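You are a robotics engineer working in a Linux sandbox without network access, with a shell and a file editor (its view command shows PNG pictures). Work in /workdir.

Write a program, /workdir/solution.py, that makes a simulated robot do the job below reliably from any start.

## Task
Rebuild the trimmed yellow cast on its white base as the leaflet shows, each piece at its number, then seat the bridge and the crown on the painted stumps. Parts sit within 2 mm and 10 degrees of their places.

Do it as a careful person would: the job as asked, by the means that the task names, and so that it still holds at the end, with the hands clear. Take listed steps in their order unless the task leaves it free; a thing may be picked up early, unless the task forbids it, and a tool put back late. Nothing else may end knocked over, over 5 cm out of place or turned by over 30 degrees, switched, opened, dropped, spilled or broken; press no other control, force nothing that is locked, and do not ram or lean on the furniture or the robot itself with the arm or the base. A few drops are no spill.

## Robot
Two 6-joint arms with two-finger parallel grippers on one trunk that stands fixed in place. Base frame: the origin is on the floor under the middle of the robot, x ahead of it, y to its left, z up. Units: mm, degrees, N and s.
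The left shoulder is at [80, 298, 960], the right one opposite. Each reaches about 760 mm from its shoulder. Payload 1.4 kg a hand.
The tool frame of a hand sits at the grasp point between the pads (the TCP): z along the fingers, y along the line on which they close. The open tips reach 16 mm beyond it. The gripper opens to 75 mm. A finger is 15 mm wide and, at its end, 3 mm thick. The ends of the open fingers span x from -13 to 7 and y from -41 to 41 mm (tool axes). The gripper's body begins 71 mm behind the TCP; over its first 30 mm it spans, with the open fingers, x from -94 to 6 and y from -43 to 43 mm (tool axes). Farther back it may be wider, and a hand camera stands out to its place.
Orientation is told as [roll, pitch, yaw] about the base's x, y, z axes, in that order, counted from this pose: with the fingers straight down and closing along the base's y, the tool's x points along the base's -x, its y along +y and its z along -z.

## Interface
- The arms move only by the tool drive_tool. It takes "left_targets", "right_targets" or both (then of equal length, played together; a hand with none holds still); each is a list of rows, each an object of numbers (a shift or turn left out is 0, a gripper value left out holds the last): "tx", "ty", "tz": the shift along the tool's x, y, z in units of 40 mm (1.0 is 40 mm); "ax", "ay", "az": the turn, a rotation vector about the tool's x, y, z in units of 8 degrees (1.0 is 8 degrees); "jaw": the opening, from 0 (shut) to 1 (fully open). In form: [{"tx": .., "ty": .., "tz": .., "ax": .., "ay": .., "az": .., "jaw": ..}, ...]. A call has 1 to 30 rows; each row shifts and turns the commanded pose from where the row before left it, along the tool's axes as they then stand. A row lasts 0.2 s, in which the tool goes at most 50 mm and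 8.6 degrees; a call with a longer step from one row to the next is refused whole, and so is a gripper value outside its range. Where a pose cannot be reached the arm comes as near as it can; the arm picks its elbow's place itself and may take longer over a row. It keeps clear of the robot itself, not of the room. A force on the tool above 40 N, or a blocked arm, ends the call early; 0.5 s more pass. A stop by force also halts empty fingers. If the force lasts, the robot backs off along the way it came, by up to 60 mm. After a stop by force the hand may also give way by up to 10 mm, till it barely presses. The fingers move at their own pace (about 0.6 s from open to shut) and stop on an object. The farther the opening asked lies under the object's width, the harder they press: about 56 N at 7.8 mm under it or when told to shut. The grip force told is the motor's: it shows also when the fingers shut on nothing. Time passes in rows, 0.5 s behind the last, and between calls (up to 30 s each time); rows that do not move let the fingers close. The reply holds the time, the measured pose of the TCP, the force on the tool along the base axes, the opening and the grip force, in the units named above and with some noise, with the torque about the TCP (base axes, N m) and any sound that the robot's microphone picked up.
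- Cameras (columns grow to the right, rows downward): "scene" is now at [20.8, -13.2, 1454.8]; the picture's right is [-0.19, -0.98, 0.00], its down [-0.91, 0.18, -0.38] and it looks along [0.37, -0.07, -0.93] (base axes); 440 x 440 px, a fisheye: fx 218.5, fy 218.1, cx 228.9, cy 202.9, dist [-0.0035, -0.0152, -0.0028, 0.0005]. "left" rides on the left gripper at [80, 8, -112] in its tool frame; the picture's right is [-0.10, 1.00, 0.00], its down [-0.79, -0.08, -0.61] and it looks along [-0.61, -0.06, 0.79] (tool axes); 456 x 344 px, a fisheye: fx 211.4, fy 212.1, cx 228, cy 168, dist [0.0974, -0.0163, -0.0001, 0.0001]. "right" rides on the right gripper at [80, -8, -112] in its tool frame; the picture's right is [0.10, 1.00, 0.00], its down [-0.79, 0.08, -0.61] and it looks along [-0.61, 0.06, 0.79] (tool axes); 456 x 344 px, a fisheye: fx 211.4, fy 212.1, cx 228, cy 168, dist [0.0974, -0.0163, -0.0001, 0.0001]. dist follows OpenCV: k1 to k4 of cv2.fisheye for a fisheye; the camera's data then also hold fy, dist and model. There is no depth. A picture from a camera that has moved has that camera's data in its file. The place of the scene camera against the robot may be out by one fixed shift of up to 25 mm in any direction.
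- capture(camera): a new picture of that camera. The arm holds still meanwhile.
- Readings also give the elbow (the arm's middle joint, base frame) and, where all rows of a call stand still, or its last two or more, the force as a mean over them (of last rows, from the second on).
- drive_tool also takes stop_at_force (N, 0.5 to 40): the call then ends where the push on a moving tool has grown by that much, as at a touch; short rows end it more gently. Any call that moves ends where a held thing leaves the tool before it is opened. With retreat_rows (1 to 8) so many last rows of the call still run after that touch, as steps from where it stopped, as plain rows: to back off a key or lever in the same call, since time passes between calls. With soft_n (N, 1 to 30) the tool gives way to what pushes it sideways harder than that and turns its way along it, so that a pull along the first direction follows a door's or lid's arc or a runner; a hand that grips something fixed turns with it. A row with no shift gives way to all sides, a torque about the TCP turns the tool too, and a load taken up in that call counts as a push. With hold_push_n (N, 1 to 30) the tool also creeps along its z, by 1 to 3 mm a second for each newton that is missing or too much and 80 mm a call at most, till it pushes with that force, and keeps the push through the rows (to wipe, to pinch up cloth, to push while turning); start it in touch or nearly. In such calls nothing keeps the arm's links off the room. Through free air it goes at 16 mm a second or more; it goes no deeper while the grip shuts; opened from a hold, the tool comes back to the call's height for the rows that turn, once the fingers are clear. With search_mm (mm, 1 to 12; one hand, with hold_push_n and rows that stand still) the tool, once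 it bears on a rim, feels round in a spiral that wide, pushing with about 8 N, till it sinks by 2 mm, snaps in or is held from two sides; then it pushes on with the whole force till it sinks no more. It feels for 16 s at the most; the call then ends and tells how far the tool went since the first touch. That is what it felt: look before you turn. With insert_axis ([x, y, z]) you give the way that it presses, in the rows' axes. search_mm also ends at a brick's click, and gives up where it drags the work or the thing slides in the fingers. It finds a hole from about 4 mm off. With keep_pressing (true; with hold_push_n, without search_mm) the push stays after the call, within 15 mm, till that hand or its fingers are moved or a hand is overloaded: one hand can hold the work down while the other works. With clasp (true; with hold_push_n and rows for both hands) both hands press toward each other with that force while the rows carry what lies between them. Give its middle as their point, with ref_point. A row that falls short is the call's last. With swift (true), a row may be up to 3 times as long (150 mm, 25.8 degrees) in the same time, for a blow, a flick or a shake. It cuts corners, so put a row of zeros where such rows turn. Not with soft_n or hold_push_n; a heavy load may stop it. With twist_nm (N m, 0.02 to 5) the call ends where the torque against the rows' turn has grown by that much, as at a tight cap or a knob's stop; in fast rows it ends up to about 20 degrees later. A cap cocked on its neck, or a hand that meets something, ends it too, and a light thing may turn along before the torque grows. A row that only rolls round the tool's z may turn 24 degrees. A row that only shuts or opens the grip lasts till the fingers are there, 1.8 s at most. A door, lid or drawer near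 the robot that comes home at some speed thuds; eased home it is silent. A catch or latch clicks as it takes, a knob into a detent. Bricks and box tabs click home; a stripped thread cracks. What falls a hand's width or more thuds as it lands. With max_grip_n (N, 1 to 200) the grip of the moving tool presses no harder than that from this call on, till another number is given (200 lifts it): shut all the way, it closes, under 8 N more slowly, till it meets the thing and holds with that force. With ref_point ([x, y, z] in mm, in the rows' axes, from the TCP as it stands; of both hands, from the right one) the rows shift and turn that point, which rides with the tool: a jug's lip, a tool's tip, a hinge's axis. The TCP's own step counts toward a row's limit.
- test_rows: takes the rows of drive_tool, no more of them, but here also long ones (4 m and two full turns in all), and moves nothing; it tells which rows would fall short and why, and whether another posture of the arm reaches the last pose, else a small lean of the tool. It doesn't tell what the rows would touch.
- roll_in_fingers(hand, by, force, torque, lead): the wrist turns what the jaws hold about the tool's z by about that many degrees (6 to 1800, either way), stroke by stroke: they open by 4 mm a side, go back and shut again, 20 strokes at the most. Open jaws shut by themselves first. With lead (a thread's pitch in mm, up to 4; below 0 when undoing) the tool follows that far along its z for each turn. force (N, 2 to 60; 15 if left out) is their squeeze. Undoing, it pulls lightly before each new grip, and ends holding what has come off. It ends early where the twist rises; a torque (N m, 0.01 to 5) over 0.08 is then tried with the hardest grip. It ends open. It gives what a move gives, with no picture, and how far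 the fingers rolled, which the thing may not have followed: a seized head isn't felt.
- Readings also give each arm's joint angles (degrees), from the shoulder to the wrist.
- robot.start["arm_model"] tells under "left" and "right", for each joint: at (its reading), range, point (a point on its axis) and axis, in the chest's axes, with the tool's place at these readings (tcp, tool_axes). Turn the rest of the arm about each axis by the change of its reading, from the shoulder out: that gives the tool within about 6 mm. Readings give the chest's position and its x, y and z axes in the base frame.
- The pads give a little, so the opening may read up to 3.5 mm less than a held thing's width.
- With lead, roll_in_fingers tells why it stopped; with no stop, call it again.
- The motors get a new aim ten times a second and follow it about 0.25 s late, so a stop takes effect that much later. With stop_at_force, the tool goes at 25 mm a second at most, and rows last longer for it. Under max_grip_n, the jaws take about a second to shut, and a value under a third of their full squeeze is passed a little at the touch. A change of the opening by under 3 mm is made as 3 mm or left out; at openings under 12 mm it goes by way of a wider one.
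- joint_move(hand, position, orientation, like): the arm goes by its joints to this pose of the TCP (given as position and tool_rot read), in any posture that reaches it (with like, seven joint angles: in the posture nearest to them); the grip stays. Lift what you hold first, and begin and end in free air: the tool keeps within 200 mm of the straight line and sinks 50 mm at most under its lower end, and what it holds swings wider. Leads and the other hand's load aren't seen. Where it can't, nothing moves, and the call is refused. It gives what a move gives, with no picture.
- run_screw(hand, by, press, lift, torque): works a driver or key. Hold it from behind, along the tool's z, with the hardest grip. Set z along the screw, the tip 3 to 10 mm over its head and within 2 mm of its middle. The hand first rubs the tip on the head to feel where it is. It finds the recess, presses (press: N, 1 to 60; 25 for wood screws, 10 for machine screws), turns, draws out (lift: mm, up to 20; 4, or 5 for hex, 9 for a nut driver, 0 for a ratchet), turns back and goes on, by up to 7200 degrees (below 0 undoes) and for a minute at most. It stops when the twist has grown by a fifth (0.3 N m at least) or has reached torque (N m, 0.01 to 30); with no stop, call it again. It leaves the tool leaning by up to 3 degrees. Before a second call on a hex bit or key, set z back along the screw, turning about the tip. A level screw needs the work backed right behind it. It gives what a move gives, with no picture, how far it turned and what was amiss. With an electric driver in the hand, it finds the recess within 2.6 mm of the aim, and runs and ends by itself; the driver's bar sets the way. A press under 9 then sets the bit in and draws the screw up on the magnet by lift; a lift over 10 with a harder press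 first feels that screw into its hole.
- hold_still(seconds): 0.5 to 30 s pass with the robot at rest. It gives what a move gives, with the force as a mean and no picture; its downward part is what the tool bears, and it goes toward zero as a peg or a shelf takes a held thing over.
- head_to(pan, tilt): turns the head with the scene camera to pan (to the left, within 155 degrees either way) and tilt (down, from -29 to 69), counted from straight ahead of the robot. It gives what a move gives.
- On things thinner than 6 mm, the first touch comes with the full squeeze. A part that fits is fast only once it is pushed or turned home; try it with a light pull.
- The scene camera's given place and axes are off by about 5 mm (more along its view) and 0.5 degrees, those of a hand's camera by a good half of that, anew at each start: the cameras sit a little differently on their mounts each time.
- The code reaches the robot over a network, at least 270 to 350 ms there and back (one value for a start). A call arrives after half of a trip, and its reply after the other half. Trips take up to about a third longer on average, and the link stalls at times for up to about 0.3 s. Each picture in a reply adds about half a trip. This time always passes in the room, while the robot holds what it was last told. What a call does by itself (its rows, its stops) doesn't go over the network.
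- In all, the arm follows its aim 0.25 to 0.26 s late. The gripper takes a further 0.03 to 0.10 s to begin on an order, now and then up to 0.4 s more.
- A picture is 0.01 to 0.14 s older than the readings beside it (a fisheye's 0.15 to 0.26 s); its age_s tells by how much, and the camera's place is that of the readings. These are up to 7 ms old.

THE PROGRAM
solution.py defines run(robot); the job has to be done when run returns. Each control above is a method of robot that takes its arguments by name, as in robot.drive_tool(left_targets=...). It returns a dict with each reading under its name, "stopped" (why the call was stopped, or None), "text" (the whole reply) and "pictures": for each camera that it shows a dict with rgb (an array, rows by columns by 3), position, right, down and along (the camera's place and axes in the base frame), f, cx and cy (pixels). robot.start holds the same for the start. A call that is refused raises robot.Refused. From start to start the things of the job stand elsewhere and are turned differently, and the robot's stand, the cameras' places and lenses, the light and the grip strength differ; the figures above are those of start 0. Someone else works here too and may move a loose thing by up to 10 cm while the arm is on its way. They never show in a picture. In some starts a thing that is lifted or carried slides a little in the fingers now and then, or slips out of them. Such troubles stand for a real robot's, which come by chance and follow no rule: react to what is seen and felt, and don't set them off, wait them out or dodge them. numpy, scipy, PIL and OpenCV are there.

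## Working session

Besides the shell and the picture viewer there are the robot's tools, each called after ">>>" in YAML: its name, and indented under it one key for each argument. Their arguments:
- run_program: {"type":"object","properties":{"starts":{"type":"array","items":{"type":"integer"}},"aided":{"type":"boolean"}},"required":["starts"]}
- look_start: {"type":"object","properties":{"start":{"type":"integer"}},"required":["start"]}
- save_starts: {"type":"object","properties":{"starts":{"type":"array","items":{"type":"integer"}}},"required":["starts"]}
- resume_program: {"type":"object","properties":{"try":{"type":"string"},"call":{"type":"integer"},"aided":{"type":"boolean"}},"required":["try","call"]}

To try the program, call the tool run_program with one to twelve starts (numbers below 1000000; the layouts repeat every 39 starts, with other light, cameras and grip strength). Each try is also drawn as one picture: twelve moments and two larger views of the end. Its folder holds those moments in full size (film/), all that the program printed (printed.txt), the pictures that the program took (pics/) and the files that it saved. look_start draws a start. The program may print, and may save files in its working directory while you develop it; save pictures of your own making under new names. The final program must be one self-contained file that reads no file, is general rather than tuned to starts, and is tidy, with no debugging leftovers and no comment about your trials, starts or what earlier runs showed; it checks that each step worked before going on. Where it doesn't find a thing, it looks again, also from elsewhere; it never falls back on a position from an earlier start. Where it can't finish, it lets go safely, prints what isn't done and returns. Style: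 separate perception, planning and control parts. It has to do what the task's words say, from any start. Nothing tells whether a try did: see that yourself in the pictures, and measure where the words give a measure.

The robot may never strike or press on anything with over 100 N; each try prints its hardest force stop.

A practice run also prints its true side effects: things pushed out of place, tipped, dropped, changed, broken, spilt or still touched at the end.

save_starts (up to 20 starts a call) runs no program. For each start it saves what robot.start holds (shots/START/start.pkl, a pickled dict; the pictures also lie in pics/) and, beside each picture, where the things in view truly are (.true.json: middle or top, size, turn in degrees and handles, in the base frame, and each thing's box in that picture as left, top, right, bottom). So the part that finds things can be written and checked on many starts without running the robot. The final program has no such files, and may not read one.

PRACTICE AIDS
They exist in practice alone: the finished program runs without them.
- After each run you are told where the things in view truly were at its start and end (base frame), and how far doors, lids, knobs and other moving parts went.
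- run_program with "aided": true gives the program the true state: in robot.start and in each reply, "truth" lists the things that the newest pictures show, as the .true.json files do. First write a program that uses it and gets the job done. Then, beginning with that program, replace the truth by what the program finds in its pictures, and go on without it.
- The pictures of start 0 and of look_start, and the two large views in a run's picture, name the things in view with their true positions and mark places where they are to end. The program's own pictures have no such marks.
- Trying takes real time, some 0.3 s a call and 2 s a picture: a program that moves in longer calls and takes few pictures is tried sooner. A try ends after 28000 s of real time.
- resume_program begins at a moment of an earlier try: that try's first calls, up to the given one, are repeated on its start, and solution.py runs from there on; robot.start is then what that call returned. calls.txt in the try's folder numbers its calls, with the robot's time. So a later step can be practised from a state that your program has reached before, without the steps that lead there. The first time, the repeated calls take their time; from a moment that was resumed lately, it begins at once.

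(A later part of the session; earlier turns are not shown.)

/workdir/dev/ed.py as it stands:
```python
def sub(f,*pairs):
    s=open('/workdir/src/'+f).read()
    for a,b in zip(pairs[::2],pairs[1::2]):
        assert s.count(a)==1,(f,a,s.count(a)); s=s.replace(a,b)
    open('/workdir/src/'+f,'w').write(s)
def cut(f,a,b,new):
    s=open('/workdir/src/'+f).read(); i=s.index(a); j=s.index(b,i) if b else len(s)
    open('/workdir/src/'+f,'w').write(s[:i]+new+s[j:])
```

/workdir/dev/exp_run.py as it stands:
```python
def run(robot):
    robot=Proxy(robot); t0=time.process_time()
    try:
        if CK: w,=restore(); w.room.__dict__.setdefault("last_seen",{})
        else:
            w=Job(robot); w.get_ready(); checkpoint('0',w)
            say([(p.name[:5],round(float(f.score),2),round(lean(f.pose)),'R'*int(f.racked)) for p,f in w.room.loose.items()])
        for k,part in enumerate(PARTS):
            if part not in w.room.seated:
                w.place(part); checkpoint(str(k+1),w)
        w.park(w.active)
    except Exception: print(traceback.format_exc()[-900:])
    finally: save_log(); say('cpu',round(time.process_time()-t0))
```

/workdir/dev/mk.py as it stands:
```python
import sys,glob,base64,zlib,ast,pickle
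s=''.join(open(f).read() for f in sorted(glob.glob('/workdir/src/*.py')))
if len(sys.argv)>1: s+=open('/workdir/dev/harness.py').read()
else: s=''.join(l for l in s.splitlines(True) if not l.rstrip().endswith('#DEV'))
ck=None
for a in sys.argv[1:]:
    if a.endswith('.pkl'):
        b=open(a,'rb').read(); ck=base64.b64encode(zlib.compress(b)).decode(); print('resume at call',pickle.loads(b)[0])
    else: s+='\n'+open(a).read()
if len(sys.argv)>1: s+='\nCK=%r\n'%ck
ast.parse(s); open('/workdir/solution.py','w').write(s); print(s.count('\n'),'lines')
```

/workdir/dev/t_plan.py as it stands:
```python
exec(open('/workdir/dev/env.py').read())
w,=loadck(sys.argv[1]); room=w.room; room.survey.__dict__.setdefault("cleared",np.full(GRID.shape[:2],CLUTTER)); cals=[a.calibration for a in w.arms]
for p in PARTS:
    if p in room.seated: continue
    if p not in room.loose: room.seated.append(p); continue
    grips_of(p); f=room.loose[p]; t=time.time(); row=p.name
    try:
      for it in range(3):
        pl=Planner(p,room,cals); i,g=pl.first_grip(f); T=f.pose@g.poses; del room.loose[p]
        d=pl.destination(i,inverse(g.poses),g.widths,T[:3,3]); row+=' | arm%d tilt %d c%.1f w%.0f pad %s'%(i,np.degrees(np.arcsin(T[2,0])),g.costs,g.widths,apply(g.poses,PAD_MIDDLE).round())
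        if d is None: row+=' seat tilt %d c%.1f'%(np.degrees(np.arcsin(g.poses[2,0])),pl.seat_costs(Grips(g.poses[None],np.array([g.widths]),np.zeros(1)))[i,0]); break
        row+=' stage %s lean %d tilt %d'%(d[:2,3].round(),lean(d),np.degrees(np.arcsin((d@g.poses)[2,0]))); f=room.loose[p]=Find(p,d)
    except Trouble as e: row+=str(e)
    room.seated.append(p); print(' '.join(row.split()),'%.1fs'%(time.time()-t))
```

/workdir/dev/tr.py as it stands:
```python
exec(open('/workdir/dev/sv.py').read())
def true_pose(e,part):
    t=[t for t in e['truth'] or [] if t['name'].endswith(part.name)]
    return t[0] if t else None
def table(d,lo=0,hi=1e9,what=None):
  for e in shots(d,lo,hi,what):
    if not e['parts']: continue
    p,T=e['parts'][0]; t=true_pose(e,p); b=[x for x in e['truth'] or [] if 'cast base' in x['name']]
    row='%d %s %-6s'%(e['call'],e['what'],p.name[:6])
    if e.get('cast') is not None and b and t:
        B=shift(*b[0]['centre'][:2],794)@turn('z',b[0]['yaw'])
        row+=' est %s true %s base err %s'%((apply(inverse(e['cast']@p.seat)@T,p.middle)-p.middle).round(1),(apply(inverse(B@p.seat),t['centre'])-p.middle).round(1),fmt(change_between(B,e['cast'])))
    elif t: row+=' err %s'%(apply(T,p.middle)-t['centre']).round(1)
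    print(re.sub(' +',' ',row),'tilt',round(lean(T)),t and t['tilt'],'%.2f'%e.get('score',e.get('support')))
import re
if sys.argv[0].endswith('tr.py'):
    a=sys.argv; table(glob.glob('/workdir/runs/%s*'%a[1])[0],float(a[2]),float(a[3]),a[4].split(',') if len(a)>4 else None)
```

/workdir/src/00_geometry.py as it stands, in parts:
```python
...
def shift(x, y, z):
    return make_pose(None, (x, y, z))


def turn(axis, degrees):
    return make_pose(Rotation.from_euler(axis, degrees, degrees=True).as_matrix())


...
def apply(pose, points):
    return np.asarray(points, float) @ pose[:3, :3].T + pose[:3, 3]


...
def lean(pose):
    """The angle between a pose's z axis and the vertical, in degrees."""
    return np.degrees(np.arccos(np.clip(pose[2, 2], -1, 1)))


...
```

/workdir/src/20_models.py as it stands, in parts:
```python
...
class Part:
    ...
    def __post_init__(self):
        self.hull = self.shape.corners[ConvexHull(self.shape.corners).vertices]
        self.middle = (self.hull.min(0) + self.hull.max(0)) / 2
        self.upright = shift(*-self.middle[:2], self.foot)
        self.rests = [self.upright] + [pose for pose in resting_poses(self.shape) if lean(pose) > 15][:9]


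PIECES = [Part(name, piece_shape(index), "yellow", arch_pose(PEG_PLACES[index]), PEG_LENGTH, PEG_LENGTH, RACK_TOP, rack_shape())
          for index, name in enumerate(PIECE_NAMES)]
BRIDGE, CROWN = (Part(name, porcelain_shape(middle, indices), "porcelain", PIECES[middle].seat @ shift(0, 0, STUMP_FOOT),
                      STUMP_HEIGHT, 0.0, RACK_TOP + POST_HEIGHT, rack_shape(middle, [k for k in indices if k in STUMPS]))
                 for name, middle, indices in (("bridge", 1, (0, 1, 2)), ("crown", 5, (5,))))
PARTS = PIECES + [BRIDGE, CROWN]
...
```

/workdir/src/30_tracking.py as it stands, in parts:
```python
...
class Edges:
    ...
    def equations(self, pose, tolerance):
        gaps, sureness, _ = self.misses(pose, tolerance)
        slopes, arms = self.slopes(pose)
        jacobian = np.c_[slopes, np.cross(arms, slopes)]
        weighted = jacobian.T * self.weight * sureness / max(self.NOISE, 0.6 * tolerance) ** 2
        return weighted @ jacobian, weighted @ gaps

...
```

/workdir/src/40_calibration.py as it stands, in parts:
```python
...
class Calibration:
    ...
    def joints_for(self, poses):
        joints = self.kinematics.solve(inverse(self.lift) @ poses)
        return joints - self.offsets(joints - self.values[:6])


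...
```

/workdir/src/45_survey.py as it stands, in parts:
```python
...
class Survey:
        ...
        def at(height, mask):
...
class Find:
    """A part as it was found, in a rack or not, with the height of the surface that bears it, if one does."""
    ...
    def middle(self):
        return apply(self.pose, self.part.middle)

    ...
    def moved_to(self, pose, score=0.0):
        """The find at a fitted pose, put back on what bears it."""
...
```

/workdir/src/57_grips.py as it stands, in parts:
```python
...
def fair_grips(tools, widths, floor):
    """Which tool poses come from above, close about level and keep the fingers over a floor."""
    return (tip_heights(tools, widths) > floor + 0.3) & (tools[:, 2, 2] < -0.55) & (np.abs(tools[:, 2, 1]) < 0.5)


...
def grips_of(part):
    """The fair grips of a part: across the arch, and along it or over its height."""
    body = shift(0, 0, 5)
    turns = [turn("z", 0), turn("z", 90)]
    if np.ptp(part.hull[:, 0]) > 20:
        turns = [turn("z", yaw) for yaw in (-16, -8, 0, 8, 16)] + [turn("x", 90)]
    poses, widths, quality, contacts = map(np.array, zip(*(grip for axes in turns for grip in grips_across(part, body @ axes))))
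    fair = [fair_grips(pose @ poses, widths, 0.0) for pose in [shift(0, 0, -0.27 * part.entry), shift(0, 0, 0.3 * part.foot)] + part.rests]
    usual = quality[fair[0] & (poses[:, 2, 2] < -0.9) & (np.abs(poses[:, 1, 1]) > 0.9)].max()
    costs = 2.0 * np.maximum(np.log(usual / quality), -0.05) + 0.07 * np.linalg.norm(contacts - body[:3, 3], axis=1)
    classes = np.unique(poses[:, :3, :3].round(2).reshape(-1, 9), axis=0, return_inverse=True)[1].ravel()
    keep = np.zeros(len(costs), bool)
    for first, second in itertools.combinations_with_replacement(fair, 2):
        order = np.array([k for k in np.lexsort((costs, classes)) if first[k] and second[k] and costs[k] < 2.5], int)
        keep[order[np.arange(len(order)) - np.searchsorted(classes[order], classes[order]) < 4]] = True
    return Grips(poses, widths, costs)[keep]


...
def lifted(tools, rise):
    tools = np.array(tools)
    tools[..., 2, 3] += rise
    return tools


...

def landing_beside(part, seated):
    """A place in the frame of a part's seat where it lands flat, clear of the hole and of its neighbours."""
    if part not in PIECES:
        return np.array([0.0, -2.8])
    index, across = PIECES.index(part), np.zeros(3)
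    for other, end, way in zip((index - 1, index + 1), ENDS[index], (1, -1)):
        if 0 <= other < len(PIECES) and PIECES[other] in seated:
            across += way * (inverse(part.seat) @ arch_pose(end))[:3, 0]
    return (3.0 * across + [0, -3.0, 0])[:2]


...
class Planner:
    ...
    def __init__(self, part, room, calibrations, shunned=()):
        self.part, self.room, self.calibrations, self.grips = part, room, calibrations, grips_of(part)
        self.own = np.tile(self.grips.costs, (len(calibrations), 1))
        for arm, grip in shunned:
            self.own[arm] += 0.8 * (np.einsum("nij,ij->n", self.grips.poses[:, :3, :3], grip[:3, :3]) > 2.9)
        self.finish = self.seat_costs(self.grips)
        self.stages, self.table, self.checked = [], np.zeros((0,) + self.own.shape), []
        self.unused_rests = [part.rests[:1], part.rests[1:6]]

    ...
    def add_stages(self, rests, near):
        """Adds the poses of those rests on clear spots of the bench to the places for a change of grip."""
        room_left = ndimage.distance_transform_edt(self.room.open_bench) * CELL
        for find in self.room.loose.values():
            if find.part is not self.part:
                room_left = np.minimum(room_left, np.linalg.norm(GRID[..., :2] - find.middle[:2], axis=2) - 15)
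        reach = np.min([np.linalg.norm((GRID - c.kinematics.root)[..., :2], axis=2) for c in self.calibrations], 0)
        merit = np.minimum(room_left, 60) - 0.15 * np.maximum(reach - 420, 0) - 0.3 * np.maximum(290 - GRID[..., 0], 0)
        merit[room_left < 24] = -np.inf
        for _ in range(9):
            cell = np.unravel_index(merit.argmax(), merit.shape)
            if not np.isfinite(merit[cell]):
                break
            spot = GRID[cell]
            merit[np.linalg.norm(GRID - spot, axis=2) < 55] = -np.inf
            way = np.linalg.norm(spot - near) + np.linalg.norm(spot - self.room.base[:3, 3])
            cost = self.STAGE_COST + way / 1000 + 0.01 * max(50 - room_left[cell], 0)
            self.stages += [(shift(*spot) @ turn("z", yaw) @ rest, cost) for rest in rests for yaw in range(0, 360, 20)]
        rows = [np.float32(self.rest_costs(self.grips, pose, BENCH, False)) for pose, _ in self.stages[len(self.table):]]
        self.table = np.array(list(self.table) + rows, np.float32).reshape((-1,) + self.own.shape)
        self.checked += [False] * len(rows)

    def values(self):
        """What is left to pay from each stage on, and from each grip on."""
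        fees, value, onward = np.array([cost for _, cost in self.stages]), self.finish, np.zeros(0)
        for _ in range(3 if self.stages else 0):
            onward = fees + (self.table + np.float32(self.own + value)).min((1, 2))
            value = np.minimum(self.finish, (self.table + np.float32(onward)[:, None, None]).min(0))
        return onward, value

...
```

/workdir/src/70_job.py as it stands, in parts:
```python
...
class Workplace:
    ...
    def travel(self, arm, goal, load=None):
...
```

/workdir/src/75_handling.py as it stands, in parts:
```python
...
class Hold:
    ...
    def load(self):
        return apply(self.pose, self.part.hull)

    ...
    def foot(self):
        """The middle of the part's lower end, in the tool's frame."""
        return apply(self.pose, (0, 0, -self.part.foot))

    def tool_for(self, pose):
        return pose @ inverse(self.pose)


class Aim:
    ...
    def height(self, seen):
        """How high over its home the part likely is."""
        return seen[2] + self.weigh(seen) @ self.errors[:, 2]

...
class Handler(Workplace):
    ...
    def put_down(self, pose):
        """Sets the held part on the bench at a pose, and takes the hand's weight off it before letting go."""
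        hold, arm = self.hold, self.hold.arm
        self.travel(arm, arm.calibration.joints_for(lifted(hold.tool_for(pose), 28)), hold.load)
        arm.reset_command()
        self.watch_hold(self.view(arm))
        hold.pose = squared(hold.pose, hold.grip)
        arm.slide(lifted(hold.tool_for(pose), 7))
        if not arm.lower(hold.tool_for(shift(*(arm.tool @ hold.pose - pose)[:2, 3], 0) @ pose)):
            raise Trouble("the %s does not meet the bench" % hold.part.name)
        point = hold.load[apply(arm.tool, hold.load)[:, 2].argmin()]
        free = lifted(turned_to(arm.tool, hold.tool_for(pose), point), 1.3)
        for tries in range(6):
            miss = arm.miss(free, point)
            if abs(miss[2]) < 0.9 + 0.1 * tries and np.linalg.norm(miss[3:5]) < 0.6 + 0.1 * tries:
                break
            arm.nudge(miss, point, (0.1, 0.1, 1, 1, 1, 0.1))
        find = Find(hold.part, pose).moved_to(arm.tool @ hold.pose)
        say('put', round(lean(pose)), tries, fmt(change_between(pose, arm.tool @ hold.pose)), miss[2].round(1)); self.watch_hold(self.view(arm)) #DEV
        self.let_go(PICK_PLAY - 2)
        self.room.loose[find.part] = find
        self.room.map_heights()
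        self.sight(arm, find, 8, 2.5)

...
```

View /workdir/start0/pics/000_scene.png

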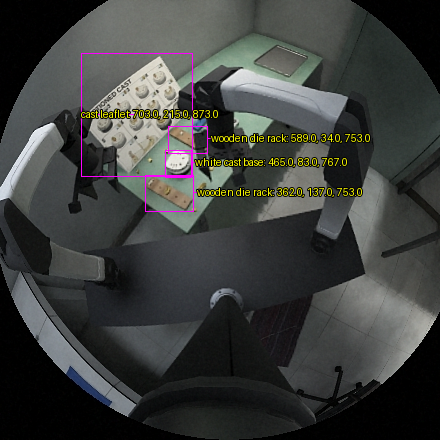

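```bash
cd /workdir; cat > dev/t_rest.py <<'EOF'
exec(open('/workdir/dev/env.py').read())
for p in PARTS:
    g=grips_of(p)
    vol=[ConvexHull(q).volume for q in p.shape.parts]; com=np.average([q.mean(0) for q in p.shape.parts],0,vol)
    print(p.name,len(g.costs),'com',com.round(1),'size',np.ptp(p.hull,axis=0).round(1))
    fair=[fair_grips(r@g.poses,g.widths,0.) for r in p.rests]
    for k,r in enumerate(p.rests):
        pts=apply(r,p.hull); c=apply(r,com); foot=ConvexHull(pts[pts[:,2]<.25,:2]-c[:2],qhull_options='QJ')
        print('  ',k,'up',r[2,:3].round(2),'steady %.2f'%(-foot.equations[:,2].max()/c[2]),'n',fair[k].sum(),' '.join('%4.1f'%(g.costs[fair[k]&f].min() if (fair[k]&f).any() else -1) for f in fair).replace('-1.0','   -'))
EOF
time python dev/t_rest.py
```

```text
red die 1676 com [-0.   0.1  7.2] size [ 9.9 14.  27.7]
   0 up [0. 0. 1.] steady 0.06 n 859 -0.1  0.1  0.1 -0.0  0.0    -    -    -
   1 up [-1.   -0.05  0.  ] steady 1.33 n 144  0.1 -0.0    -    -    -  0.1    -    -
   2 up [ 1.   -0.05  0.  ] steady 1.33 n 144  0.1    - -0.0    -    -  0.1    -    -
   3 up [-0.  1.  0.] steady 0.46 n 160 -0.0    -    - -0.1    - -0.1    - -0.1
   4 up [ 0. -1.  0.] steady 0.46 n 163  0.0    -    -    - -0.0  0.0 -0.0    -
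   5 up [-0.  0. -1.] steady 0.20 n 365    -  0.1  0.1 -0.1  0.0 -0.1 -0.1 -0.1
   6 up [ 0.   -0.85 -0.53] steady 0.13 n 200    -    -    -    - -0.0 -0.1 -0.1    -
   7 up [ 0.    0.86 -0.51] steady 0.11 n 174    -    -    - -0.1    - -0.1    - -0.1
gap piece 1503 com [-0.   0.2  7.2] size [11.2 14.  22.3]
   0 up [0. 0. 1.] steady 0.06 n 826 -0.1  0.3  0.1 -0.1  0.1    -
   1 up [-1.   -0.08  0.  ] steady 1.05 n 150  0.3 -0.0    -    -    -  0.6
   2 up [ 1.   -0.07  0.  ] steady 1.05 n 152  0.1    - -0.0    -    -  0.4
   3 up [-0.  1. -0.] steady 0.38 n 167 -0.1    -    - -0.1    -  0.0
   4 up [ 0. -1. -0.] steady 0.38 n 163  0.1    -    -    -  0.1  0.1
   5 up [-0.  0. -1.] steady 0.26 n 282    -  0.6  0.4  0.0  0.1 -0.1
blue die 1541 com [-0.   0.1  6.6] size [ 7.8 14.  27.7]
   0 up [0. 0. 1.] steady 0.07 n 791 -0.1  0.7  0.7 -0.1  0.1    -    -    -
   1 up [-1.   -0.08  0.  ] steady 1.97 n 104  0.7  0.5    -    -    -    -  0.7    -
   2 up [ 1.   -0.07  0.  ] steady 1.96 n 104  0.7    -  0.5    -    -    -  0.7    -
   3 up [-0.  1. -0.] steady 0.54 n 161 -0.1    -    - -0.1    -    - -0.1 -0.1
   4 up [ 0. -1.  0.] steady 0.40 n 164  0.1    -    -    -  0.1  0.1  0.1    -
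   5 up [ 0.   -0.82 -0.57] steady 0.11 n 191    -    -    -    -  0.1 -0.0 -0.0    -
   6 up [-0.  0. -1.] steady 0.10 n 347    -  0.7  0.7 -0.1  0.1 -0.0 -0.1 -0.1
   7 up [ 0.    0.84 -0.55] steady 0.08 n 138    -    -    - -0.1    -    - -0.1 -0.1
short front piece 2453 com [-0.2  1.1  9.2] size [30.5 16.6 31.1]
   0 up [0. 0. 1.] steady 0.09 n 1223 -0.0  2.2    -    -    -    -    -    -  0.1
   1 up [ 0.9  -0.44  0.  ] steady 0.30 n 262  2.2  1.1    -    -  2.2    -    -  1.3  1.8
   2 up [-0.81 -0.58  0.  ] steady 0.20 n 194    -    -  1.1    -    -    -    -  1.3    -
   3 up [ 0.01 -0.92 -0.38] steady 0.19 n 0    -    -    -    -    -    -    -    -    -
   4 up [ 0.06  0.06 -1.  ] steady 0.09 n 532    -  2.2    -    - -0.0    -    -    -    -
   5 up [-0.06  0.87 -0.49] steady 0.09 n 6    -    -    -    -    -  2.1  2.1    -    -
   6 up [0.14 0.99 0.  ] steady 0.08 n 115    -    -    -    -    -  2.1  1.1    -    -
   7 up [ 0.02 -1.    0.  ] steady 0.08 n 124    -  1.3  1.3    -    -    -    -  1.2    -
   8 up [ 0.67 -0.32  0.67] steady 0.05 n 620  0.1  1.8    -    -    -    -    -    -  0.1
long front piece 1710 com [0.2 1.5 9.4] size [37.8 17.7 31.1]
   0 up [0. 0. 1.] steady 0.07 n 886  0.0    -    -  1.7    -  0.1    -    -
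   1 up [-0.02 -0.91 -0.41] steady 0.39 n 0    -    -    -    -    -    -    -    -
   2 up [-0.06 -0.13 -0.99] steady 0.20 n 468    -    -  0.0  1.8    -    -    -    -
   3 up [-0.9  -0.43  0.  ] steady 0.15 n 135  1.7    -  1.8  0.8    -  1.7    -  1.0
   4 up [ 0.01  0.92 -0.39] steady 0.15 n 7    -    -    -    -  2.1    -  2.1    -
   5 up [-0.56 -0.26  0.78] steady 0.11 n 498  0.1    -    -  1.7    -  0.0    -    -
   6 up [ 0.01  1.   -0.  ] steady 0.05 n 117    -    -    -    -  2.1    -  0.8    -
   7 up [-0.04 -1.    0.  ] steady 0.05 n 40    -    -    -  1.0    -    -    -  0.8
green die 1614 com [0.  0.2 7.2] size [11.2 14.  27.7]
   0 up [0. 0. 1.] steady 0.06 n 837 -0.1  0.4  0.3 -0.0  0.1    -    -    -
   1 up [ 1.   -0.08  0.  ] steady 1.20 n 144  0.4 -0.0    -    -    -  0.4    -    -
   2 up [-1.   -0.07  0.  ] steady 1.20 n 138  0.3    -  0.1    -    -  0.3    -    -
   3 up [ 0.  1. -0.] steady 0.45 n 160 -0.0    -    - -0.1    - -0.1    - -0.1
   4 up [-0. -1.  0.] steady 0.45 n 168  0.1    -    -    -  0.1  0.1  0.1    -
   5 up [-0.  0. -1.] steady 0.19 n 359    -  0.4  0.3 -0.1  0.1 -0.1  0.1 -0.1
   6 up [ 0.   -0.84 -0.54] steady 0.15 n 186    -    -    -    -  0.1  0.1  0.1    -
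   7 up [ 0.    0.86 -0.51] steady 0.10 n 143    -    -    - -0.1    - -0.1    - -0.1
molar piece 1425 com [-0.1  0.1  9.9] size [10.  14.  30.6]
   0 up [0. 0. 1.] steady 0.05 n 763 -0.1  0.1  0.2  0.3    -  0.3
   1 up [-1.   -0.03  0.  ] steady 1.30 n 139  0.1 -0.0    -    -  0.1    -
   2 up [ 1.   -0.06 -0.  ] steady 1.13 n 137  0.2    -  0.1    -  0.2    -
   3 up [ 0.   -0.97 -0.26] steady 0.27 n 120  0.3    -    - -0.0 -0.0    -
   4 up [-0.  0. -1.] steady 0.25 n 329    -  0.1  0.2 -0.0 -0.1 -0.1
   5 up [ 0.    0.97 -0.23] steady 0.24 n 125  0.3    -    -    - -0.1 -0.1
bridge 2997 com [-2.2  0.5  4.8] size [28.1 11.3  7.8]
   0 up [0. 0. 1.] steady 0.81 n 772 -0.1    -    -    -    -    -    - -0.1  0.5
   1 up [ 0.01  0.   -1.  ] steady 1.36 n 515    -  0.0    -    -    -    -    -  0.3    -
   2 up [-0.06  0.82  0.56] steady 0.25 n 0    -    -    -    -    -    -    -    -    -
   3 up [-0.04 -0.92 -0.38] steady 0.24 n 102    -    -    -  0.5    -  0.5    -  1.7  1.4
   4 up [ 0.08  0.89 -0.45] steady 0.13 n 49    -    -    -    -  0.7    -  0.7  2.0    -
   5 up [-0.04 -1.   -0.05] steady 0.10 n 237    -    -    -  0.5    - -0.0    - -0.0 -0.0
   6 up [ 0.09  0.99 -0.05] steady 0.09 n 174    -    -    -    -  0.7    -  0.0  0.0    -
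   7 up [ 0.99 -0.14  0.06] steady 0.08 n 940 -0.1  0.3    -  1.7  2.0 -0.0  0.0 -0.1    -
   8 up [-0.95 -0.16  0.25] steady 0.06 n 928  0.5    -    -  1.4    - -0.0    -    - -0.1
crown 1438 com [-0.  -0.   4.8] size [ 9.8 10.3  7.6]
   0 up [0. 0. 1.] steady 0.79 n 440 -0.1    -    -    -  0.7  0.7    -    -    -    -
   1 up [-0.  0. -1.] steady 1.47 n 364    - -0.0  0.3  0.3  1.3  1.3  0.1  0.1    -    -
   2 up [-0.94  0.   -0.33] steady 0.21 n 197    -  0.3 -0.0    -    - -0.0    -    -    -    -
   3 up [ 0.94  0.   -0.33] steady 0.21 n 197    -  0.3    - -0.0 -0.0    -    -    -    -    -
   4 up [1.   0.   0.02] steady 0.16 n 152  0.7  1.3    - -0.0 -0.0    -    -    -    -    -
   5 up [-1.    0.    0.02] steady 0.16 n 152  0.7  1.3 -0.0    -    - -0.0    -    -    -    -
   6 up [ 0.    0.9  -0.43] steady 0.16 n 149    -  0.1    -    -    -    - -0.1    -    -    -
   7 up [ 0.   -0.9  -0.43] steady 0.16 n 149    -  0.1    -    -    -    -    - -0.1    -    -
   8 up [0.47 0.88 0.04] steady 0.15 n 0    -    -    -    -    -    -    -    -    -    -
   9 up [ 0.47 -0.88  0.04] steady 0.15 n 0    -    -    -    -    -    -    -    -    -    -
real	0m36.828s
user	1m0.639s
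sys	0m0.713s
```

```bash
cd /workdir; cat > /tmp/e.py <<'EOF'
exec(open('/workdir/dev/ed.py').read())
sub('57_grips.py','''    """The fair grips of a part: across the arch, and along it or over its height."""
    body = shift(0, 0, 5)
    turns = [turn("z", 0), turn("z", 90)]
    if np.ptp(part.hull[:, 0]) > 20:
        turns = [turn("z", yaw) for yaw in (-16, -8, 0, 8, 16)] + [turn("x", 90)]
''','''    """The fair grips of a part: across the arch, along it and, on a wide part, over its height."""
    body = shift(0, 0, 5)
    turns = [turn("z", yaw) for yaw in ((0, 45, 90, 135) if part is CROWN else (0, 90))]
    if part.wide:
        x, y, _ = part.hull[part.hull[:, 0].argmax()] - part.hull[part.hull[:, 0].argmin()]
        turns = [turn("z", yaw) for yaw in (-16, -8, 0, 8, 16, 90 + np.degrees(np.arctan2(y, x)))] + [turn("x", 90)]
''')
sub('20_models.py','''        self.upright = shift(*-self.middle[:2], self.foot)
''','''        self.wide = np.ptp(self.hull[:, 0]) > 20
        self.upright = shift(*-self.middle[:2], self.foot)
''')
EOF
python /tmp/e.py; python dev/t_rest.py | awk '/^short|^long|^bridge|^crown/{p=1} /^green|^molar/{p=0} p'
```

```text
short front piece 3191 com [-0.2  1.1  9.2] size [30.5 16.6 31.1]
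   0 up [0. 0. 1.] steady 0.09 n 1522 -0.0  2.2    -    -    -    -  1.8  1.6  0.1
   1 up [ 0.9  -0.44  0.  ] steady 0.30 n 262  2.2  1.1    -    -  2.2    -    -  1.3  1.8
   2 up [-0.81 -0.58  0.  ] steady 0.20 n 194    -    -  1.1    -    -    -    -  1.3    -
   3 up [ 0.01 -0.92 -0.38] steady 0.19 n 146    -    -    -  1.6  1.6    -    -  1.6    -
   4 up [ 0.06  0.06 -1.  ] steady 0.09 n 739    -  2.2    -  1.6 -0.0  1.6  1.9  1.6    -
   5 up [-0.06  0.87 -0.49] steady 0.09 n 172    -    -    -    -  1.6  1.6  1.6    -    -
   6 up [0.14 0.99 0.  ] steady 0.08 n 192  1.8    -    -    -  1.9  1.6  1.1    -    -
   7 up [ 0.02 -1.    0.  ] steady 0.08 n 277  1.6  1.3  1.3  1.6  1.6    -    -  1.2    -
   8 up [ 0.67 -0.32  0.67] steady 0.05 n 620  0.1  1.8    -    -    -    -    -    -  0.1
long front piece 2404 com [0.2 1.5 9.4] size [37.8 17.7 31.1]
   0 up [0. 0. 1.] steady 0.07 n 1147  0.0    -    -  1.7    -  0.1  2.0  1.9
   1 up [-0.02 -0.91 -0.41] steady 0.39 n 148    -  1.8  1.9    -    -    -    -  1.8
   2 up [-0.06 -0.13 -0.99] steady 0.20 n 648    -  1.9  0.0  1.8  1.9    -  2.4  1.9
   3 up [-0.9  -0.43  0.  ] steady 0.15 n 135  1.7    -  1.8  0.8    -  1.7    -  1.0
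   4 up [ 0.01  0.92 -0.39] steady 0.15 n 170    -    -  1.9    -  1.8    -  1.8    -
   5 up [-0.56 -0.26  0.78] steady 0.11 n 498  0.1    -    -  1.7    -  0.0    -    -
   6 up [ 0.01  1.   -0.  ] steady 0.05 n 219  2.0    -  2.4    -  1.8    -  0.8    -
   7 up [-0.04 -1.    0.  ] steady 0.05 n 178  1.9  1.8  1.9  1.0    -    -    -  0.8
bridge 4089 com [-2.2  0.5  4.8] size [28.1 11.3  7.8]
   0 up [0. 0. 1.] steady 0.81 n 1059 -0.1    -  0.5    -    -    -    - -0.1  0.5
   1 up [ 0.01  0.   -1.  ] steady 1.36 n 711    -  0.0    -  0.7  0.6  1.9  1.5  0.3    -
   2 up [-0.06  0.82  0.56] steady 0.25 n 280  0.5    -  0.3    -  0.6    -  0.5    -    -
   3 up [-0.04 -0.92 -0.38] steady 0.24 n 291    -  0.7    -  0.2    -  0.3    -  1.7  1.4
   4 up [ 0.08  0.89 -0.45] steady 0.13 n 303    -  0.6  0.6    -  0.3    -  0.5  2.0    -
   5 up [-0.04 -1.   -0.05] steady 0.10 n 385    -  1.9    -  0.3    - -0.0    - -0.0 -0.0
   6 up [ 0.09  0.99 -0.05] steady 0.09 n 400    -  1.5  0.5    -  0.5    -  0.0  0.0    -
   7 up [ 0.99 -0.14  0.06] steady 0.08 n 940 -0.1  0.3    -  1.7  2.0 -0.0  0.0 -0.1    -
   8 up [-0.95 -0.16  0.25] steady 0.06 n 928  0.5    -    -  1.4    - -0.0    -    - -0.1
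crown 2230 com [-0.  -0.   4.8] size [ 9.8 10.3  7.6]
   0 up [0. 0. 1.] steady 0.79 n 856 -0.1    -    -    -  0.7  0.7    -    -    -    -
   1 up [-0.  0. -1.] steady 1.47 n 588    - -0.0  0.3  0.3  1.3  1.3  0.1  0.1    -    -
   2 up [-0.94  0.   -0.33] steady 0.21 n 197    -  0.3 -0.0    -    - -0.0    -    -    -    -
   3 up [ 0.94  0.   -0.33] steady 0.21 n 197    -  0.3    - -0.0 -0.0    -    -    -    -    -
   4 up [1.   0.   0.02] steady 0.16 n 152  0.7  1.3    - -0.0 -0.0    -    -    -    -    -
   5 up [-1.    0.    0.02] steady 0.16 n 152  0.7  1.3 -0.0    -    - -0.0    -    -    -    -
   6 up [ 0.    0.9  -0.43] steady 0.16 n 149    -  0.1    -    -    -    - -0.1    -    -    -
   7 up [ 0.   -0.9  -0.43] steady 0.16 n 149    -  0.1    -    -    -    -    - -0.1    -    -
   8 up [0.47 0.88 0.04] steady 0.15 n 76    -    -    -    -    -    -    -    -  0.9    -
   9 up [ 0.47 -0.88  0.04] steady 0.15 n 76    -    -    -    -    -    -    -    -    -  0.9
```

```bash
cd /workdir; cat > /tmp/e.py <<'EOF'
exec(open('/workdir/dev/ed.py').read())
sub('57_grips.py','self.unused_rests = [part.rests[:1], part.rests[1:6]]','self.unused_rests = [part.rests[:1], part.rests[1:]]',
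'''            self.stages += [(shift(*spot) @ turn("z", yaw) @ rest, cost) for rest in rests for yaw in range(0, 360, 20)]
''','''            self.stages += [(shift(*spot) @ turn("z", yaw) @ rest, cost + 0.04 * rank ** 2)
                            for rank, rest in enumerate(rests) for yaw in range(0, 360, 20)]
''','for _ in range(3 if self.stages else 0):','for _ in range(4 if self.stages else 0):')
sub('75_handling.py','''        hold, arm = self.hold, self.hold.arm
        self.travel(arm, arm.calibration.joints_for(lifted(hold.tool_for(pose), 28)), hold.load)
''','''        hold, arm = self.hold, self.hold.arm
        rest, pose = pose, poised(hold.part, pose)
        self.travel(arm, arm.calibration.joints_for(lifted(hold.tool_for(pose), 28)), hold.load)
''','find = Find(hold.part, pose).moved_to(arm.tool @ hold.pose)','find = Find(hold.part, rest).moved_to(arm.tool @ hold.pose)')
sub('57_grips.py','''def landing_beside(''','''def poised(part, rest):
    """The pose to let a part go at. A curved piece overhangs its peg inward, and would rock over from a lean outward."""
    return rest @ turn("x", -2.0 * (part.wide and part in PIECES and lean(rest) < 1))


def landing_beside(''')
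EOF
python /tmp/e.py; python dev/t_plan.py runs/028_start4/ck_4.pkl; python dev/mk.py dev/exp_run.py runs/028_start4/ck_4.pkl
```

```text
long front piece | arm1 tilt -7 c1.0 w15 pad [-5. 1. 9.] stage [443. 3.] lean 0 tilt -7 | arm0 tilt 0 c0.7 w15 pad [3. 1. 7.] seat tilt 0 c0.2 1.4s
green die | arm1 tilt 0 c-0.1 w14 pad [3. 0. 0.] stage [358. 21.] lean 0 tilt 0 | arm0 tilt -7 c0.5 w14 pad [2. 0. 8.] seat tilt -7 c0.4 0.9s
molar piece | arm1 tilt -7 c0.2 w14 pad [-2. 0. 5.] stage [366. 15.] lean 90 tilt -7 | arm0 tilt -44 c1.4 w14 pad [-5. 0. 8.] stage [448. 3.] lean 0 tilt 45 | arm0 tilt -14 c0.6 w14 pad [2. 0. 9.] seat tilt -14 c0.4 5.5s
bridge | arm0 tilt 7 c-0.1 w10 pad [-1. 0. 5.] seat tilt 7 c0.1 0.6s
crown | arm1 tilt -29 c1.1 w11 pad [1. 1. 9.] seat tilt -29 c1.3 0.2s
resume at call 291
2607 lines
```

>>> resume_program:
  try: "028_start4"
  call: 291
  aided: true

```text
start 4: the program ran to its end; ended at 953 s after 146 calls; force stops 0; side effects: none; picture: runs/029_start4/film.png
truly, at the start (base frame, mm): white cast base middle [463.0, 97.0, 767.0], turned -54.0 degrees; red die middle [631.0, 73.0, 754.0], turned -141.0 degrees; gap piece middle [580.0, 115.0, 751.0], turned -67.0 degrees; short front piece middle [364.0, 153.0, 760.0], turned -43.0 degrees; long front piece middle [509.0, -133.0, 755.0], turned -120.0 degrees; green die middle [328.0, 43.0, 754.0], turned 167.0 degrees; molar piece middle [557.0, -181.0, 745.0], turned -16.0 degrees; porcelain bridge middle [414.0, 210.0, 766.0], turned -43.0 degrees; wooden die rack middle [363.0, 152.0, 753.0], turned -43.0 degrees; cast leaflet middle [671.0, 234.0, 873.0], turned -38.0 degrees; wooden die rack middle [528.0, -25.0, 753.0], turned -50.0 degrees
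truly, at the end (base frame, mm): white cast base middle [463.0, 97.0, 767.0], turned -54.0 degrees; short front piece middle [441.0, 95.0, 799.0], turned -89.0 degrees; long front piece middle [331.0, -10.0, 749.0], turned 6.0 degrees; green die middle [328.0, 43.0, 754.0], turned 167.0 degrees; molar piece middle [557.0, -181.0, 745.0], turned -16.0 degrees; porcelain bridge middle [413.0, 210.0, 766.0], turned -41.0 degrees; porcelain crown middle [557.0, 0.0, 766.0], turned -50.0 degrees; wooden die rack middle [363.0, 152.0, 753.0], turned -42.0 degrees; wooden die rack middle [528.0, -25.0, 753.0], turned -50.0 degrees; bur stand middle [603.0, -130.0, 751.0], turned -45.0 degrees; blue polishing lens middle [650.0, -6.0, 764.0], turned -45.0 degrees; black sanding drum middle [669.0, -25.0, 767.0], turned -45.0 degrees; blue drying rack middle [688.0, -45.0, 749.0], turned -45.0 degrees; green polishing cone middle [688.0, -44.0, 770.0], turned -45.0 degrees; white felt wheel middle [707.0, -64.0, 763.0], turned -45.0 degrees; cast leaflet middle [671.0, 234.0, 873.0], turned -38.0 degrees
302 pick long front piece right tilt -8 off None tries 1 [-0.5 1.3 1.4] w 15.5 14.8 sc 1.34
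313 put 2 2 [-1.4 -1.3 2.4 -0.1 0.2 0.4] 0.2
Trouble: the long front piece is not where it was
318
Trouble: the fingers do not get to the long front piece
358
Trouble: the long front piece has been moved
364
384 pick long front piece right tilt 3 off -0.2 tries 3 [-0.6 -0.5 0.8] w 37.5 37.0 sc 1.37
394 put 90 1 [-2. -3.1 4. -0.2 0.1 -0.2] 1.0
Trouble: the long front piece is not where it was
403
437 pick long front piece right tilt 10 off 6.7 tries 3 [-1.3 -0.7 -0.4] w 19.8 0.0 sc 0.74
Trouble: the fingers do not hold the long front piece as meant
437
Traceback (most recent call last):
  File "solution.py", line 2536, in place
    self.pick(find, self.arms[index], grip)
    ~~~~~~~~~^^^^^^^^^^^^^^^^^^^^^^^^^^^^^^
  File "solution.py", line 2311, in pick
    raise Trouble("the fingers do not hold the %s as meant" % part.name)
<run_path>.Trouble: the fingers do not hold the long front piece as meant

During handling of the above exception, another exception occurred:

Traceback (most recent call last):
  File "solution.py", line 2602, in run
    w.place(part); checkpoint(str(k+1),w)
    ~~~~~~~^^^^^^
  File "solution.py", line 2550, in place
    say(); budget() #DEV
           ~~~~~~^^
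  File "solution.py", line 2590, in budget
    if len(TROUBLES)>=LIMIT: raise RuntimeError('too many troubles')
                             ^^^^^^^^^^^^^^^^^^^^^^^^^^^^^^^^^^^^^^^
RuntimeError: too many troubles

437 cpu 32
```

```bash
cd /workdir; python dev/tr.py 029 290 440; python dev/sv.py 029 295 320 - 10 60; sed -n '303,320p' runs/029_start4/calls.txt | cut -c1-200; python - <<'EOF'
import pickle
exec(open('/workdir/dev/env.py').read())
for e in pickle.load(open('runs/029_start4/log.pkl','rb')):
    if e['kind']=='lower': print(e)
EOF
```

```text
295 sight long f err [ 0.7 0.1 -3.5] tilt 0 0 1.20
297 sight long f err [ 0.6 0.4 -2.6] tilt 1 0 1.22
299 sight long f err [ 0.5 0.1 -1.6] tilt 1 0 1.32
301 sight long f err [ 0.7 0.3 -1.8] tilt 1 0 1.34
305 held long f err [ 0.2 0.3 -2.4] tilt 1 2 1.35
308 held long f err [ 1.5 -0.3 -0.6] tilt 2 1 1.35
314 held long f err [0.7 1.5 0.1] tilt 2 0 1.34
318 sight long f err [-11.6 16.1 7.4] tilt 0 90 0.11
339 sight long f err [ 0.7 0.2 -3.9] tilt 88 90 1.42
341 sight long f err [ 1.3 0.2 -3. ] tilt 91 90 1.45
344 sight long f err [ 0.5 -1.2 -0.5] tilt 89 90 1.45
346 sight long f err [-1.5 0. 0.4] tilt 92 90 1.18
348 sight long f err [-3.1 3.7 0.6] tilt 90 90 0.98
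350 sight long f err [-4. 10.7 1.6] tilt 91 90 0.67
352 sight long f err [-1.6 15.9 0.4] tilt 93 90 0.76
354 sight long f err [-2.5 19.2 -1.6] tilt 95 90 0.71
356 sight long f err [-4.3 20.2 -1. ] tilt 97 90 0.69
358 sight long f err [-6. 21.6 0.1] tilt 104 90 0.77
364 sight long f err [-2.1 4.5 6.2] tilt 101 90 1.32
370 sight long f err [ 0.2 0.7 -3.5] tilt 91 90 1.27
372 sight long f err [ 1.9 0.2 -2.4] tilt 90 90 1.38
375 sight long f err [-0. 1.9 -1.8] tilt 92 90 1.39
377 sight long f err [-0.9 2.6 -1. ] tilt 91 90 1.43
379 sight long f err [ 0. 2.3 -1. ] tilt 92 90 1.42
381 sight long f err [-0.3 2.3 -1.2] tilt 92 90 1.33
383 sight long f err [-0.4 2.5 -1.1] tilt 92 90 1.37
387 held long f err [ 0.5 1.7 -0.1] tilt 91 90 1.41
390 held long f err [0.8 1.2 1. ] tilt 90 89 1.52
395 held long f err [1. 1.7 1.1] tilt 90 90 1.49
399 sight long f err [-0.5 2.1 -0.4] tilt 90 90 1.38
403 sight long f err [80.5 22.7 8.5] tilt 93 90 0.07
423 sight long f err [-0.1 2.7 -3.4] tilt 87 90 1.40
425 sight long f err [ 0.3 2.7 -2.5] tilt 88 90 1.40
428 sight long f err [1.5 2.3 4.8] tilt 93 53 1.16
430 sight long f err [11.4 0.4 5.7] tilt 94 90 0.81
432 sight long f err [14.7 3.3 8. ] tilt 94 90 0.83
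434 sight long f err [16. 3.7 6.3] tilt 88 90 0.81
436 sight long f err [14.6 2.9 5.5] tilt 90 90 0.74
303 665.9 s drive_tool
304 668.1 s drive_tool
305 668.4 s capture
306 672.5 s drive_tool
307 673.5 s joint_move
308 673.9 s capture
309 676.3 s drive_tool
310 678.5 s drive_tool
311 680.5 s drive_tool
312 682.4 s drive_tool
313 684.2 s drive_tool
314 684.5 s capture
315 685.8 s drive_tool
316 687.2 s drive_tool
317 689.8 s drive_tool
318 690.1 s capture
319 691.4 s joint_move
320 694.1 s drive_tool
{'kind': 'lower', 'z': np.float64(1.4915957156833883), 'moved': np.float64(0.20178514081692356), 'call': 311}
{'kind': 'lower', 'z': np.float64(1.4627316502349004), 'moved': np.float64(0.8791468647655165), 'call': 343}
{'kind': 'lower', 'z': np.float64(0.14032555337485064), 'moved': np.float64(0.9023234459684772), 'call': 374}
{'kind': 'lower', 'z': np.float64(3.4032966131748026), 'moved': np.float64(-0.2974478707712933), 'call': 393}
{'kind': 'lower', 'z': np.float64(6.257347619245138), 'moved': np.float64(-0.10173837300658306), 'call': 427}
```

View /workdir/dev/a.png

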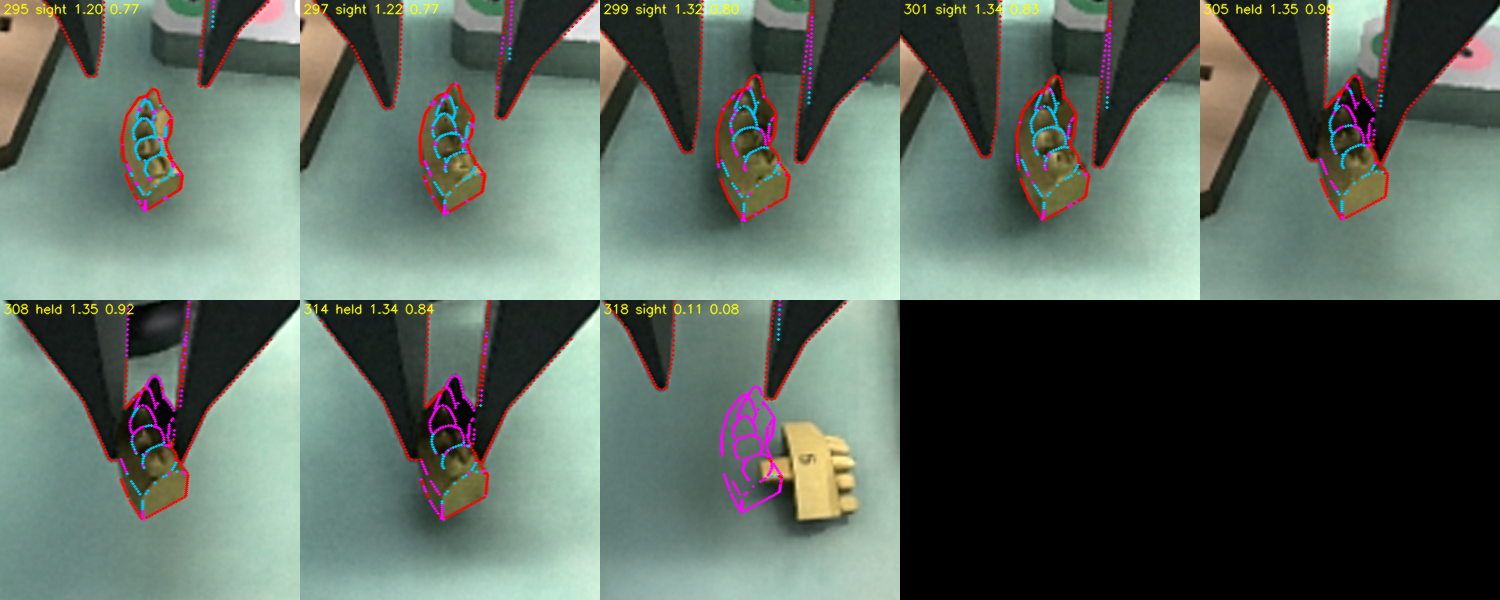

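```bash
cd /workdir; cat > solution.py <<'EOF'
def run(robot):
    def show(tag):
        r=robot.capture(camera='right'); t=[t for t in r['truth'] if 'long' in t['name']]
        print(tag,[(x['centre'],x['tilt'],x['yaw']) for x in t],r.get('right_width'),r.get('right_grip_force'))
    def go(j,n,**k):
        r=robot.drive_tool(right_targets=[dict(jaw=j/75)]*n,**k); print(r['time'],r['right_width'],r['right_grip_force'],r['right_position'])
    show('start')
    go(0,5,max_grip_n=8); show('8N')
    go(0,5,max_grip_n=3); show('3N')
    go(0,5,max_grip_n=1); show('1N')
    go(19,1); show('19')
    go(19,5); show('19')
    go(28,1); show('28')
    go(28,5); show('28')
EOF
```

```text
(no output)
```

>>> resume_program:
  try: "029_start4"
  call: 315
  aided: true

```text
start 4: the program ran to its end; ended at 701 s after 15 calls; force stops 0; side effects: none; picture: runs/030_start4/film.png
truly, at the start (base frame, mm): white cast base middle [463.0, 97.0, 767.0], turned -54.0 degrees; red die middle [631.0, 73.0, 754.0], turned -141.0 degrees; gap piece middle [580.0, 115.0, 751.0], turned -67.0 degrees; short front piece middle [364.0, 153.0, 760.0], turned -43.0 degrees; long front piece middle [509.0, -133.0, 755.0], turned -120.0 degrees; green die middle [328.0, 43.0, 754.0], turned 167.0 degrees; molar piece middle [557.0, -181.0, 745.0], turned -16.0 degrees; porcelain bridge middle [414.0, 210.0, 766.0], turned -43.0 degrees; wooden die rack middle [363.0, 152.0, 753.0], turned -43.0 degrees; cast leaflet middle [671.0, 234.0, 873.0], turned -38.0 degrees; wooden die rack middle [528.0, -25.0, 753.0], turned -50.0 degrees
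truly, at the end (base frame, mm): white cast base middle [463.0, 97.0, 767.0], turned -54.0 degrees; red die middle [458.0, 126.0, 798.0], turned -140.0 degrees; gap piece middle [451.0, 118.0, 795.0], turned -130.0 degrees; blue die middle [445.0, 111.0, 798.0], turned -123.0 degrees; short front piece middle [441.0, 95.0, 799.0], turned -89.0 degrees; long front piece middle [391.0, -21.0, 756.0], turned -123.0 degrees; green die middle [328.0, 43.0, 754.0], turned 167.0 degrees; molar piece middle [557.0, -181.0, 745.0], turned -16.0 degrees; porcelain bridge middle [413.0, 210.0, 766.0], turned -41.0 degrees; porcelain crown middle [557.0, 0.0, 766.0], turned -50.0 degrees; wooden die rack middle [528.0, -25.0, 753.0], turned -50.0 degrees; wooden die rack middle [363.0, 152.0, 753.0], turned -42.0 degrees; bur stand middle [603.0, -130.0, 751.0], turned -45.0 degrees; blue polishing lens middle [650.0, -6.0, 764.0], turned -45.0 degrees; black sanding drum middle [669.0, -25.0, 767.0], turned -45.0 degrees; green polishing cone middle [688.0, -44.0, 770.0], turned -45.0 degrees
start [([391.0, -21.0, 756.0], 0, -123.0)] None None
688.1 15.0 11.3 [388.9, -17.1, 772.7]
8N [([391.0, -21.0, 756.0], 0, -123.0)] None None
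690.3 15.2 6.1 [388.9, -17.1, 772.7]
3N [([391.0, -21.0, 756.0], 0, -123.0)] None None
692.6 15.4 5.0 [388.5, -16.8, 772.8]
1N [([391.0, -21.0, 756.0], 0, -123.0)] None None
694.3 19.3 0.1 [388.9, -17.4, 772.6]
19 [([391.0, -21.0, 756.0], 0, -123.0)] None None
696.6 19.3 0.0 [388.9, -17.4, 772.6]
19 [([391.0, -21.0, 756.0], 0, -123.0)] None None
698.4 28.3 0.1 [388.8, -17.4, 772.5]
28 [([391.0, -21.0, 756.0], 0, -123.0)] None None
700.6 28.3 0.0 [388.8, -17.4, 772.5]
28 [([391.0, -21.0, 756.0], 0, -123.0)] None None
```

```bash
cd /workdir; cat > solution.py <<'EOF'
def run(robot):
    def show(tag):
        r=robot.capture(camera='right'); t=[t for t in r['truth'] if 'long' in t['name']]
        print(tag,[(x['centre'],x['tilt'],x['yaw']) for x in t])
    def go(j,n,**k):
        r=robot.drive_tool(right_targets=[dict(jaw=j/75)]*n,**k); print(r['time'],r['right_width'],r['right_grip_force'],r['right_position'])
    go(27.8,3); show('28')
    go(27.8,5); show('28')
EOF
```

```text
(no output)
```

>>> resume_program:
  try: "029_start4"
  call: 315
  aided: true

```text
start 4: the program ran to its end; ended at 690 s after 4 calls; force stops 0; side effects: dc piece5 is still touched; picture: runs/031_start4/film.png
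truly, at the start (base frame, mm): white cast base middle [463.0, 97.0, 767.0], turned -54.0 degrees; red die middle [631.0, 73.0, 754.0], turned -141.0 degrees; gap piece middle [580.0, 115.0, 751.0], turned -67.0 degrees; short front piece middle [364.0, 153.0, 760.0], turned -43.0 degrees; long front piece middle [509.0, -133.0, 755.0], turned -120.0 degrees; green die middle [328.0, 43.0, 754.0], turned 167.0 degrees; molar piece middle [557.0, -181.0, 745.0], turned -16.0 degrees; porcelain bridge middle [414.0, 210.0, 766.0], turned -43.0 degrees; wooden die rack middle [363.0, 152.0, 753.0], turned -43.0 degrees; cast leaflet middle [671.0, 234.0, 873.0], turned -38.0 degrees; wooden die rack middle [528.0, -25.0, 753.0], turned -50.0 degrees
truly, at the end (base frame, mm): white cast base middle [463.0, 97.0, 767.0], turned -54.0 degrees; long front piece middle [395.0, -23.0, 755.0], turned -125.0 degrees; green die middle [328.0, 43.0, 754.0], turned 167.0 degrees; molar piece middle [557.0, -181.0, 745.0], turned -16.0 degrees; porcelain bridge middle [413.0, 210.0, 766.0], turned -41.0 degrees; porcelain crown middle [557.0, 0.0, 766.0], turned -50.0 degrees; wooden die rack middle [528.0, -25.0, 753.0], turned -50.0 degrees; wooden die rack middle [363.0, 152.0, 753.0], turned -42.0 degrees; bur stand middle [603.0, -130.0, 751.0], turned -45.0 degrees; blue polishing lens middle [650.0, -6.0, 764.0], turned -45.0 degrees; black sanding drum middle [669.0, -25.0, 767.0], turned -45.0 degrees; green polishing cone middle [688.0, -44.0, 770.0], turned -45.0 degrees; blue drying rack middle [688.0, -45.0, 749.0], turned -45.0 degrees; white felt wheel middle [707.0, -64.0, 763.0], turned -45.0 degrees; pink grinding stone middle [726.0, -83.0, 766.0], turned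 -45.0 degrees; cast leaflet middle [671.0, 234.0, 873.0], turned -38.0 degrees
687.4 27.8 0.1 [389.0, -17.3, 772.7]
28 [([395.0, -23.0, 755.0], 18, -125.0)]
689.7 27.8 0.1 [389.0, -17.3, 772.7]
28 [([395.0, -23.0, 755.0], 18, -125.0)]
```

```bash
cd /workdir; cat > solution.py <<'EOF'
def run(robot):
    def show(tag):
        r=robot.capture(camera='right'); t=[t for t in r['truth'] if 'long' in t['name']]
        print(tag,[(x['centre'],x['tilt'],x['yaw']) for x in t])
    def go(j,n,**k):
        r=robot.drive_tool(right_targets=[dict(jaw=j/75)]*n,**k); print(r['time'],r['right_width'],r['right_grip_force'],r['right_position'])
    for k in range(6):
        go(0,3,max_grip_n=1)
        go(27.8,1); show('28')
        go(0,7,max_grip_n=25); show('shut')
    go(75,1,max_grip_n=1); go(75,1)
EOF
```

```text
(no output)
```

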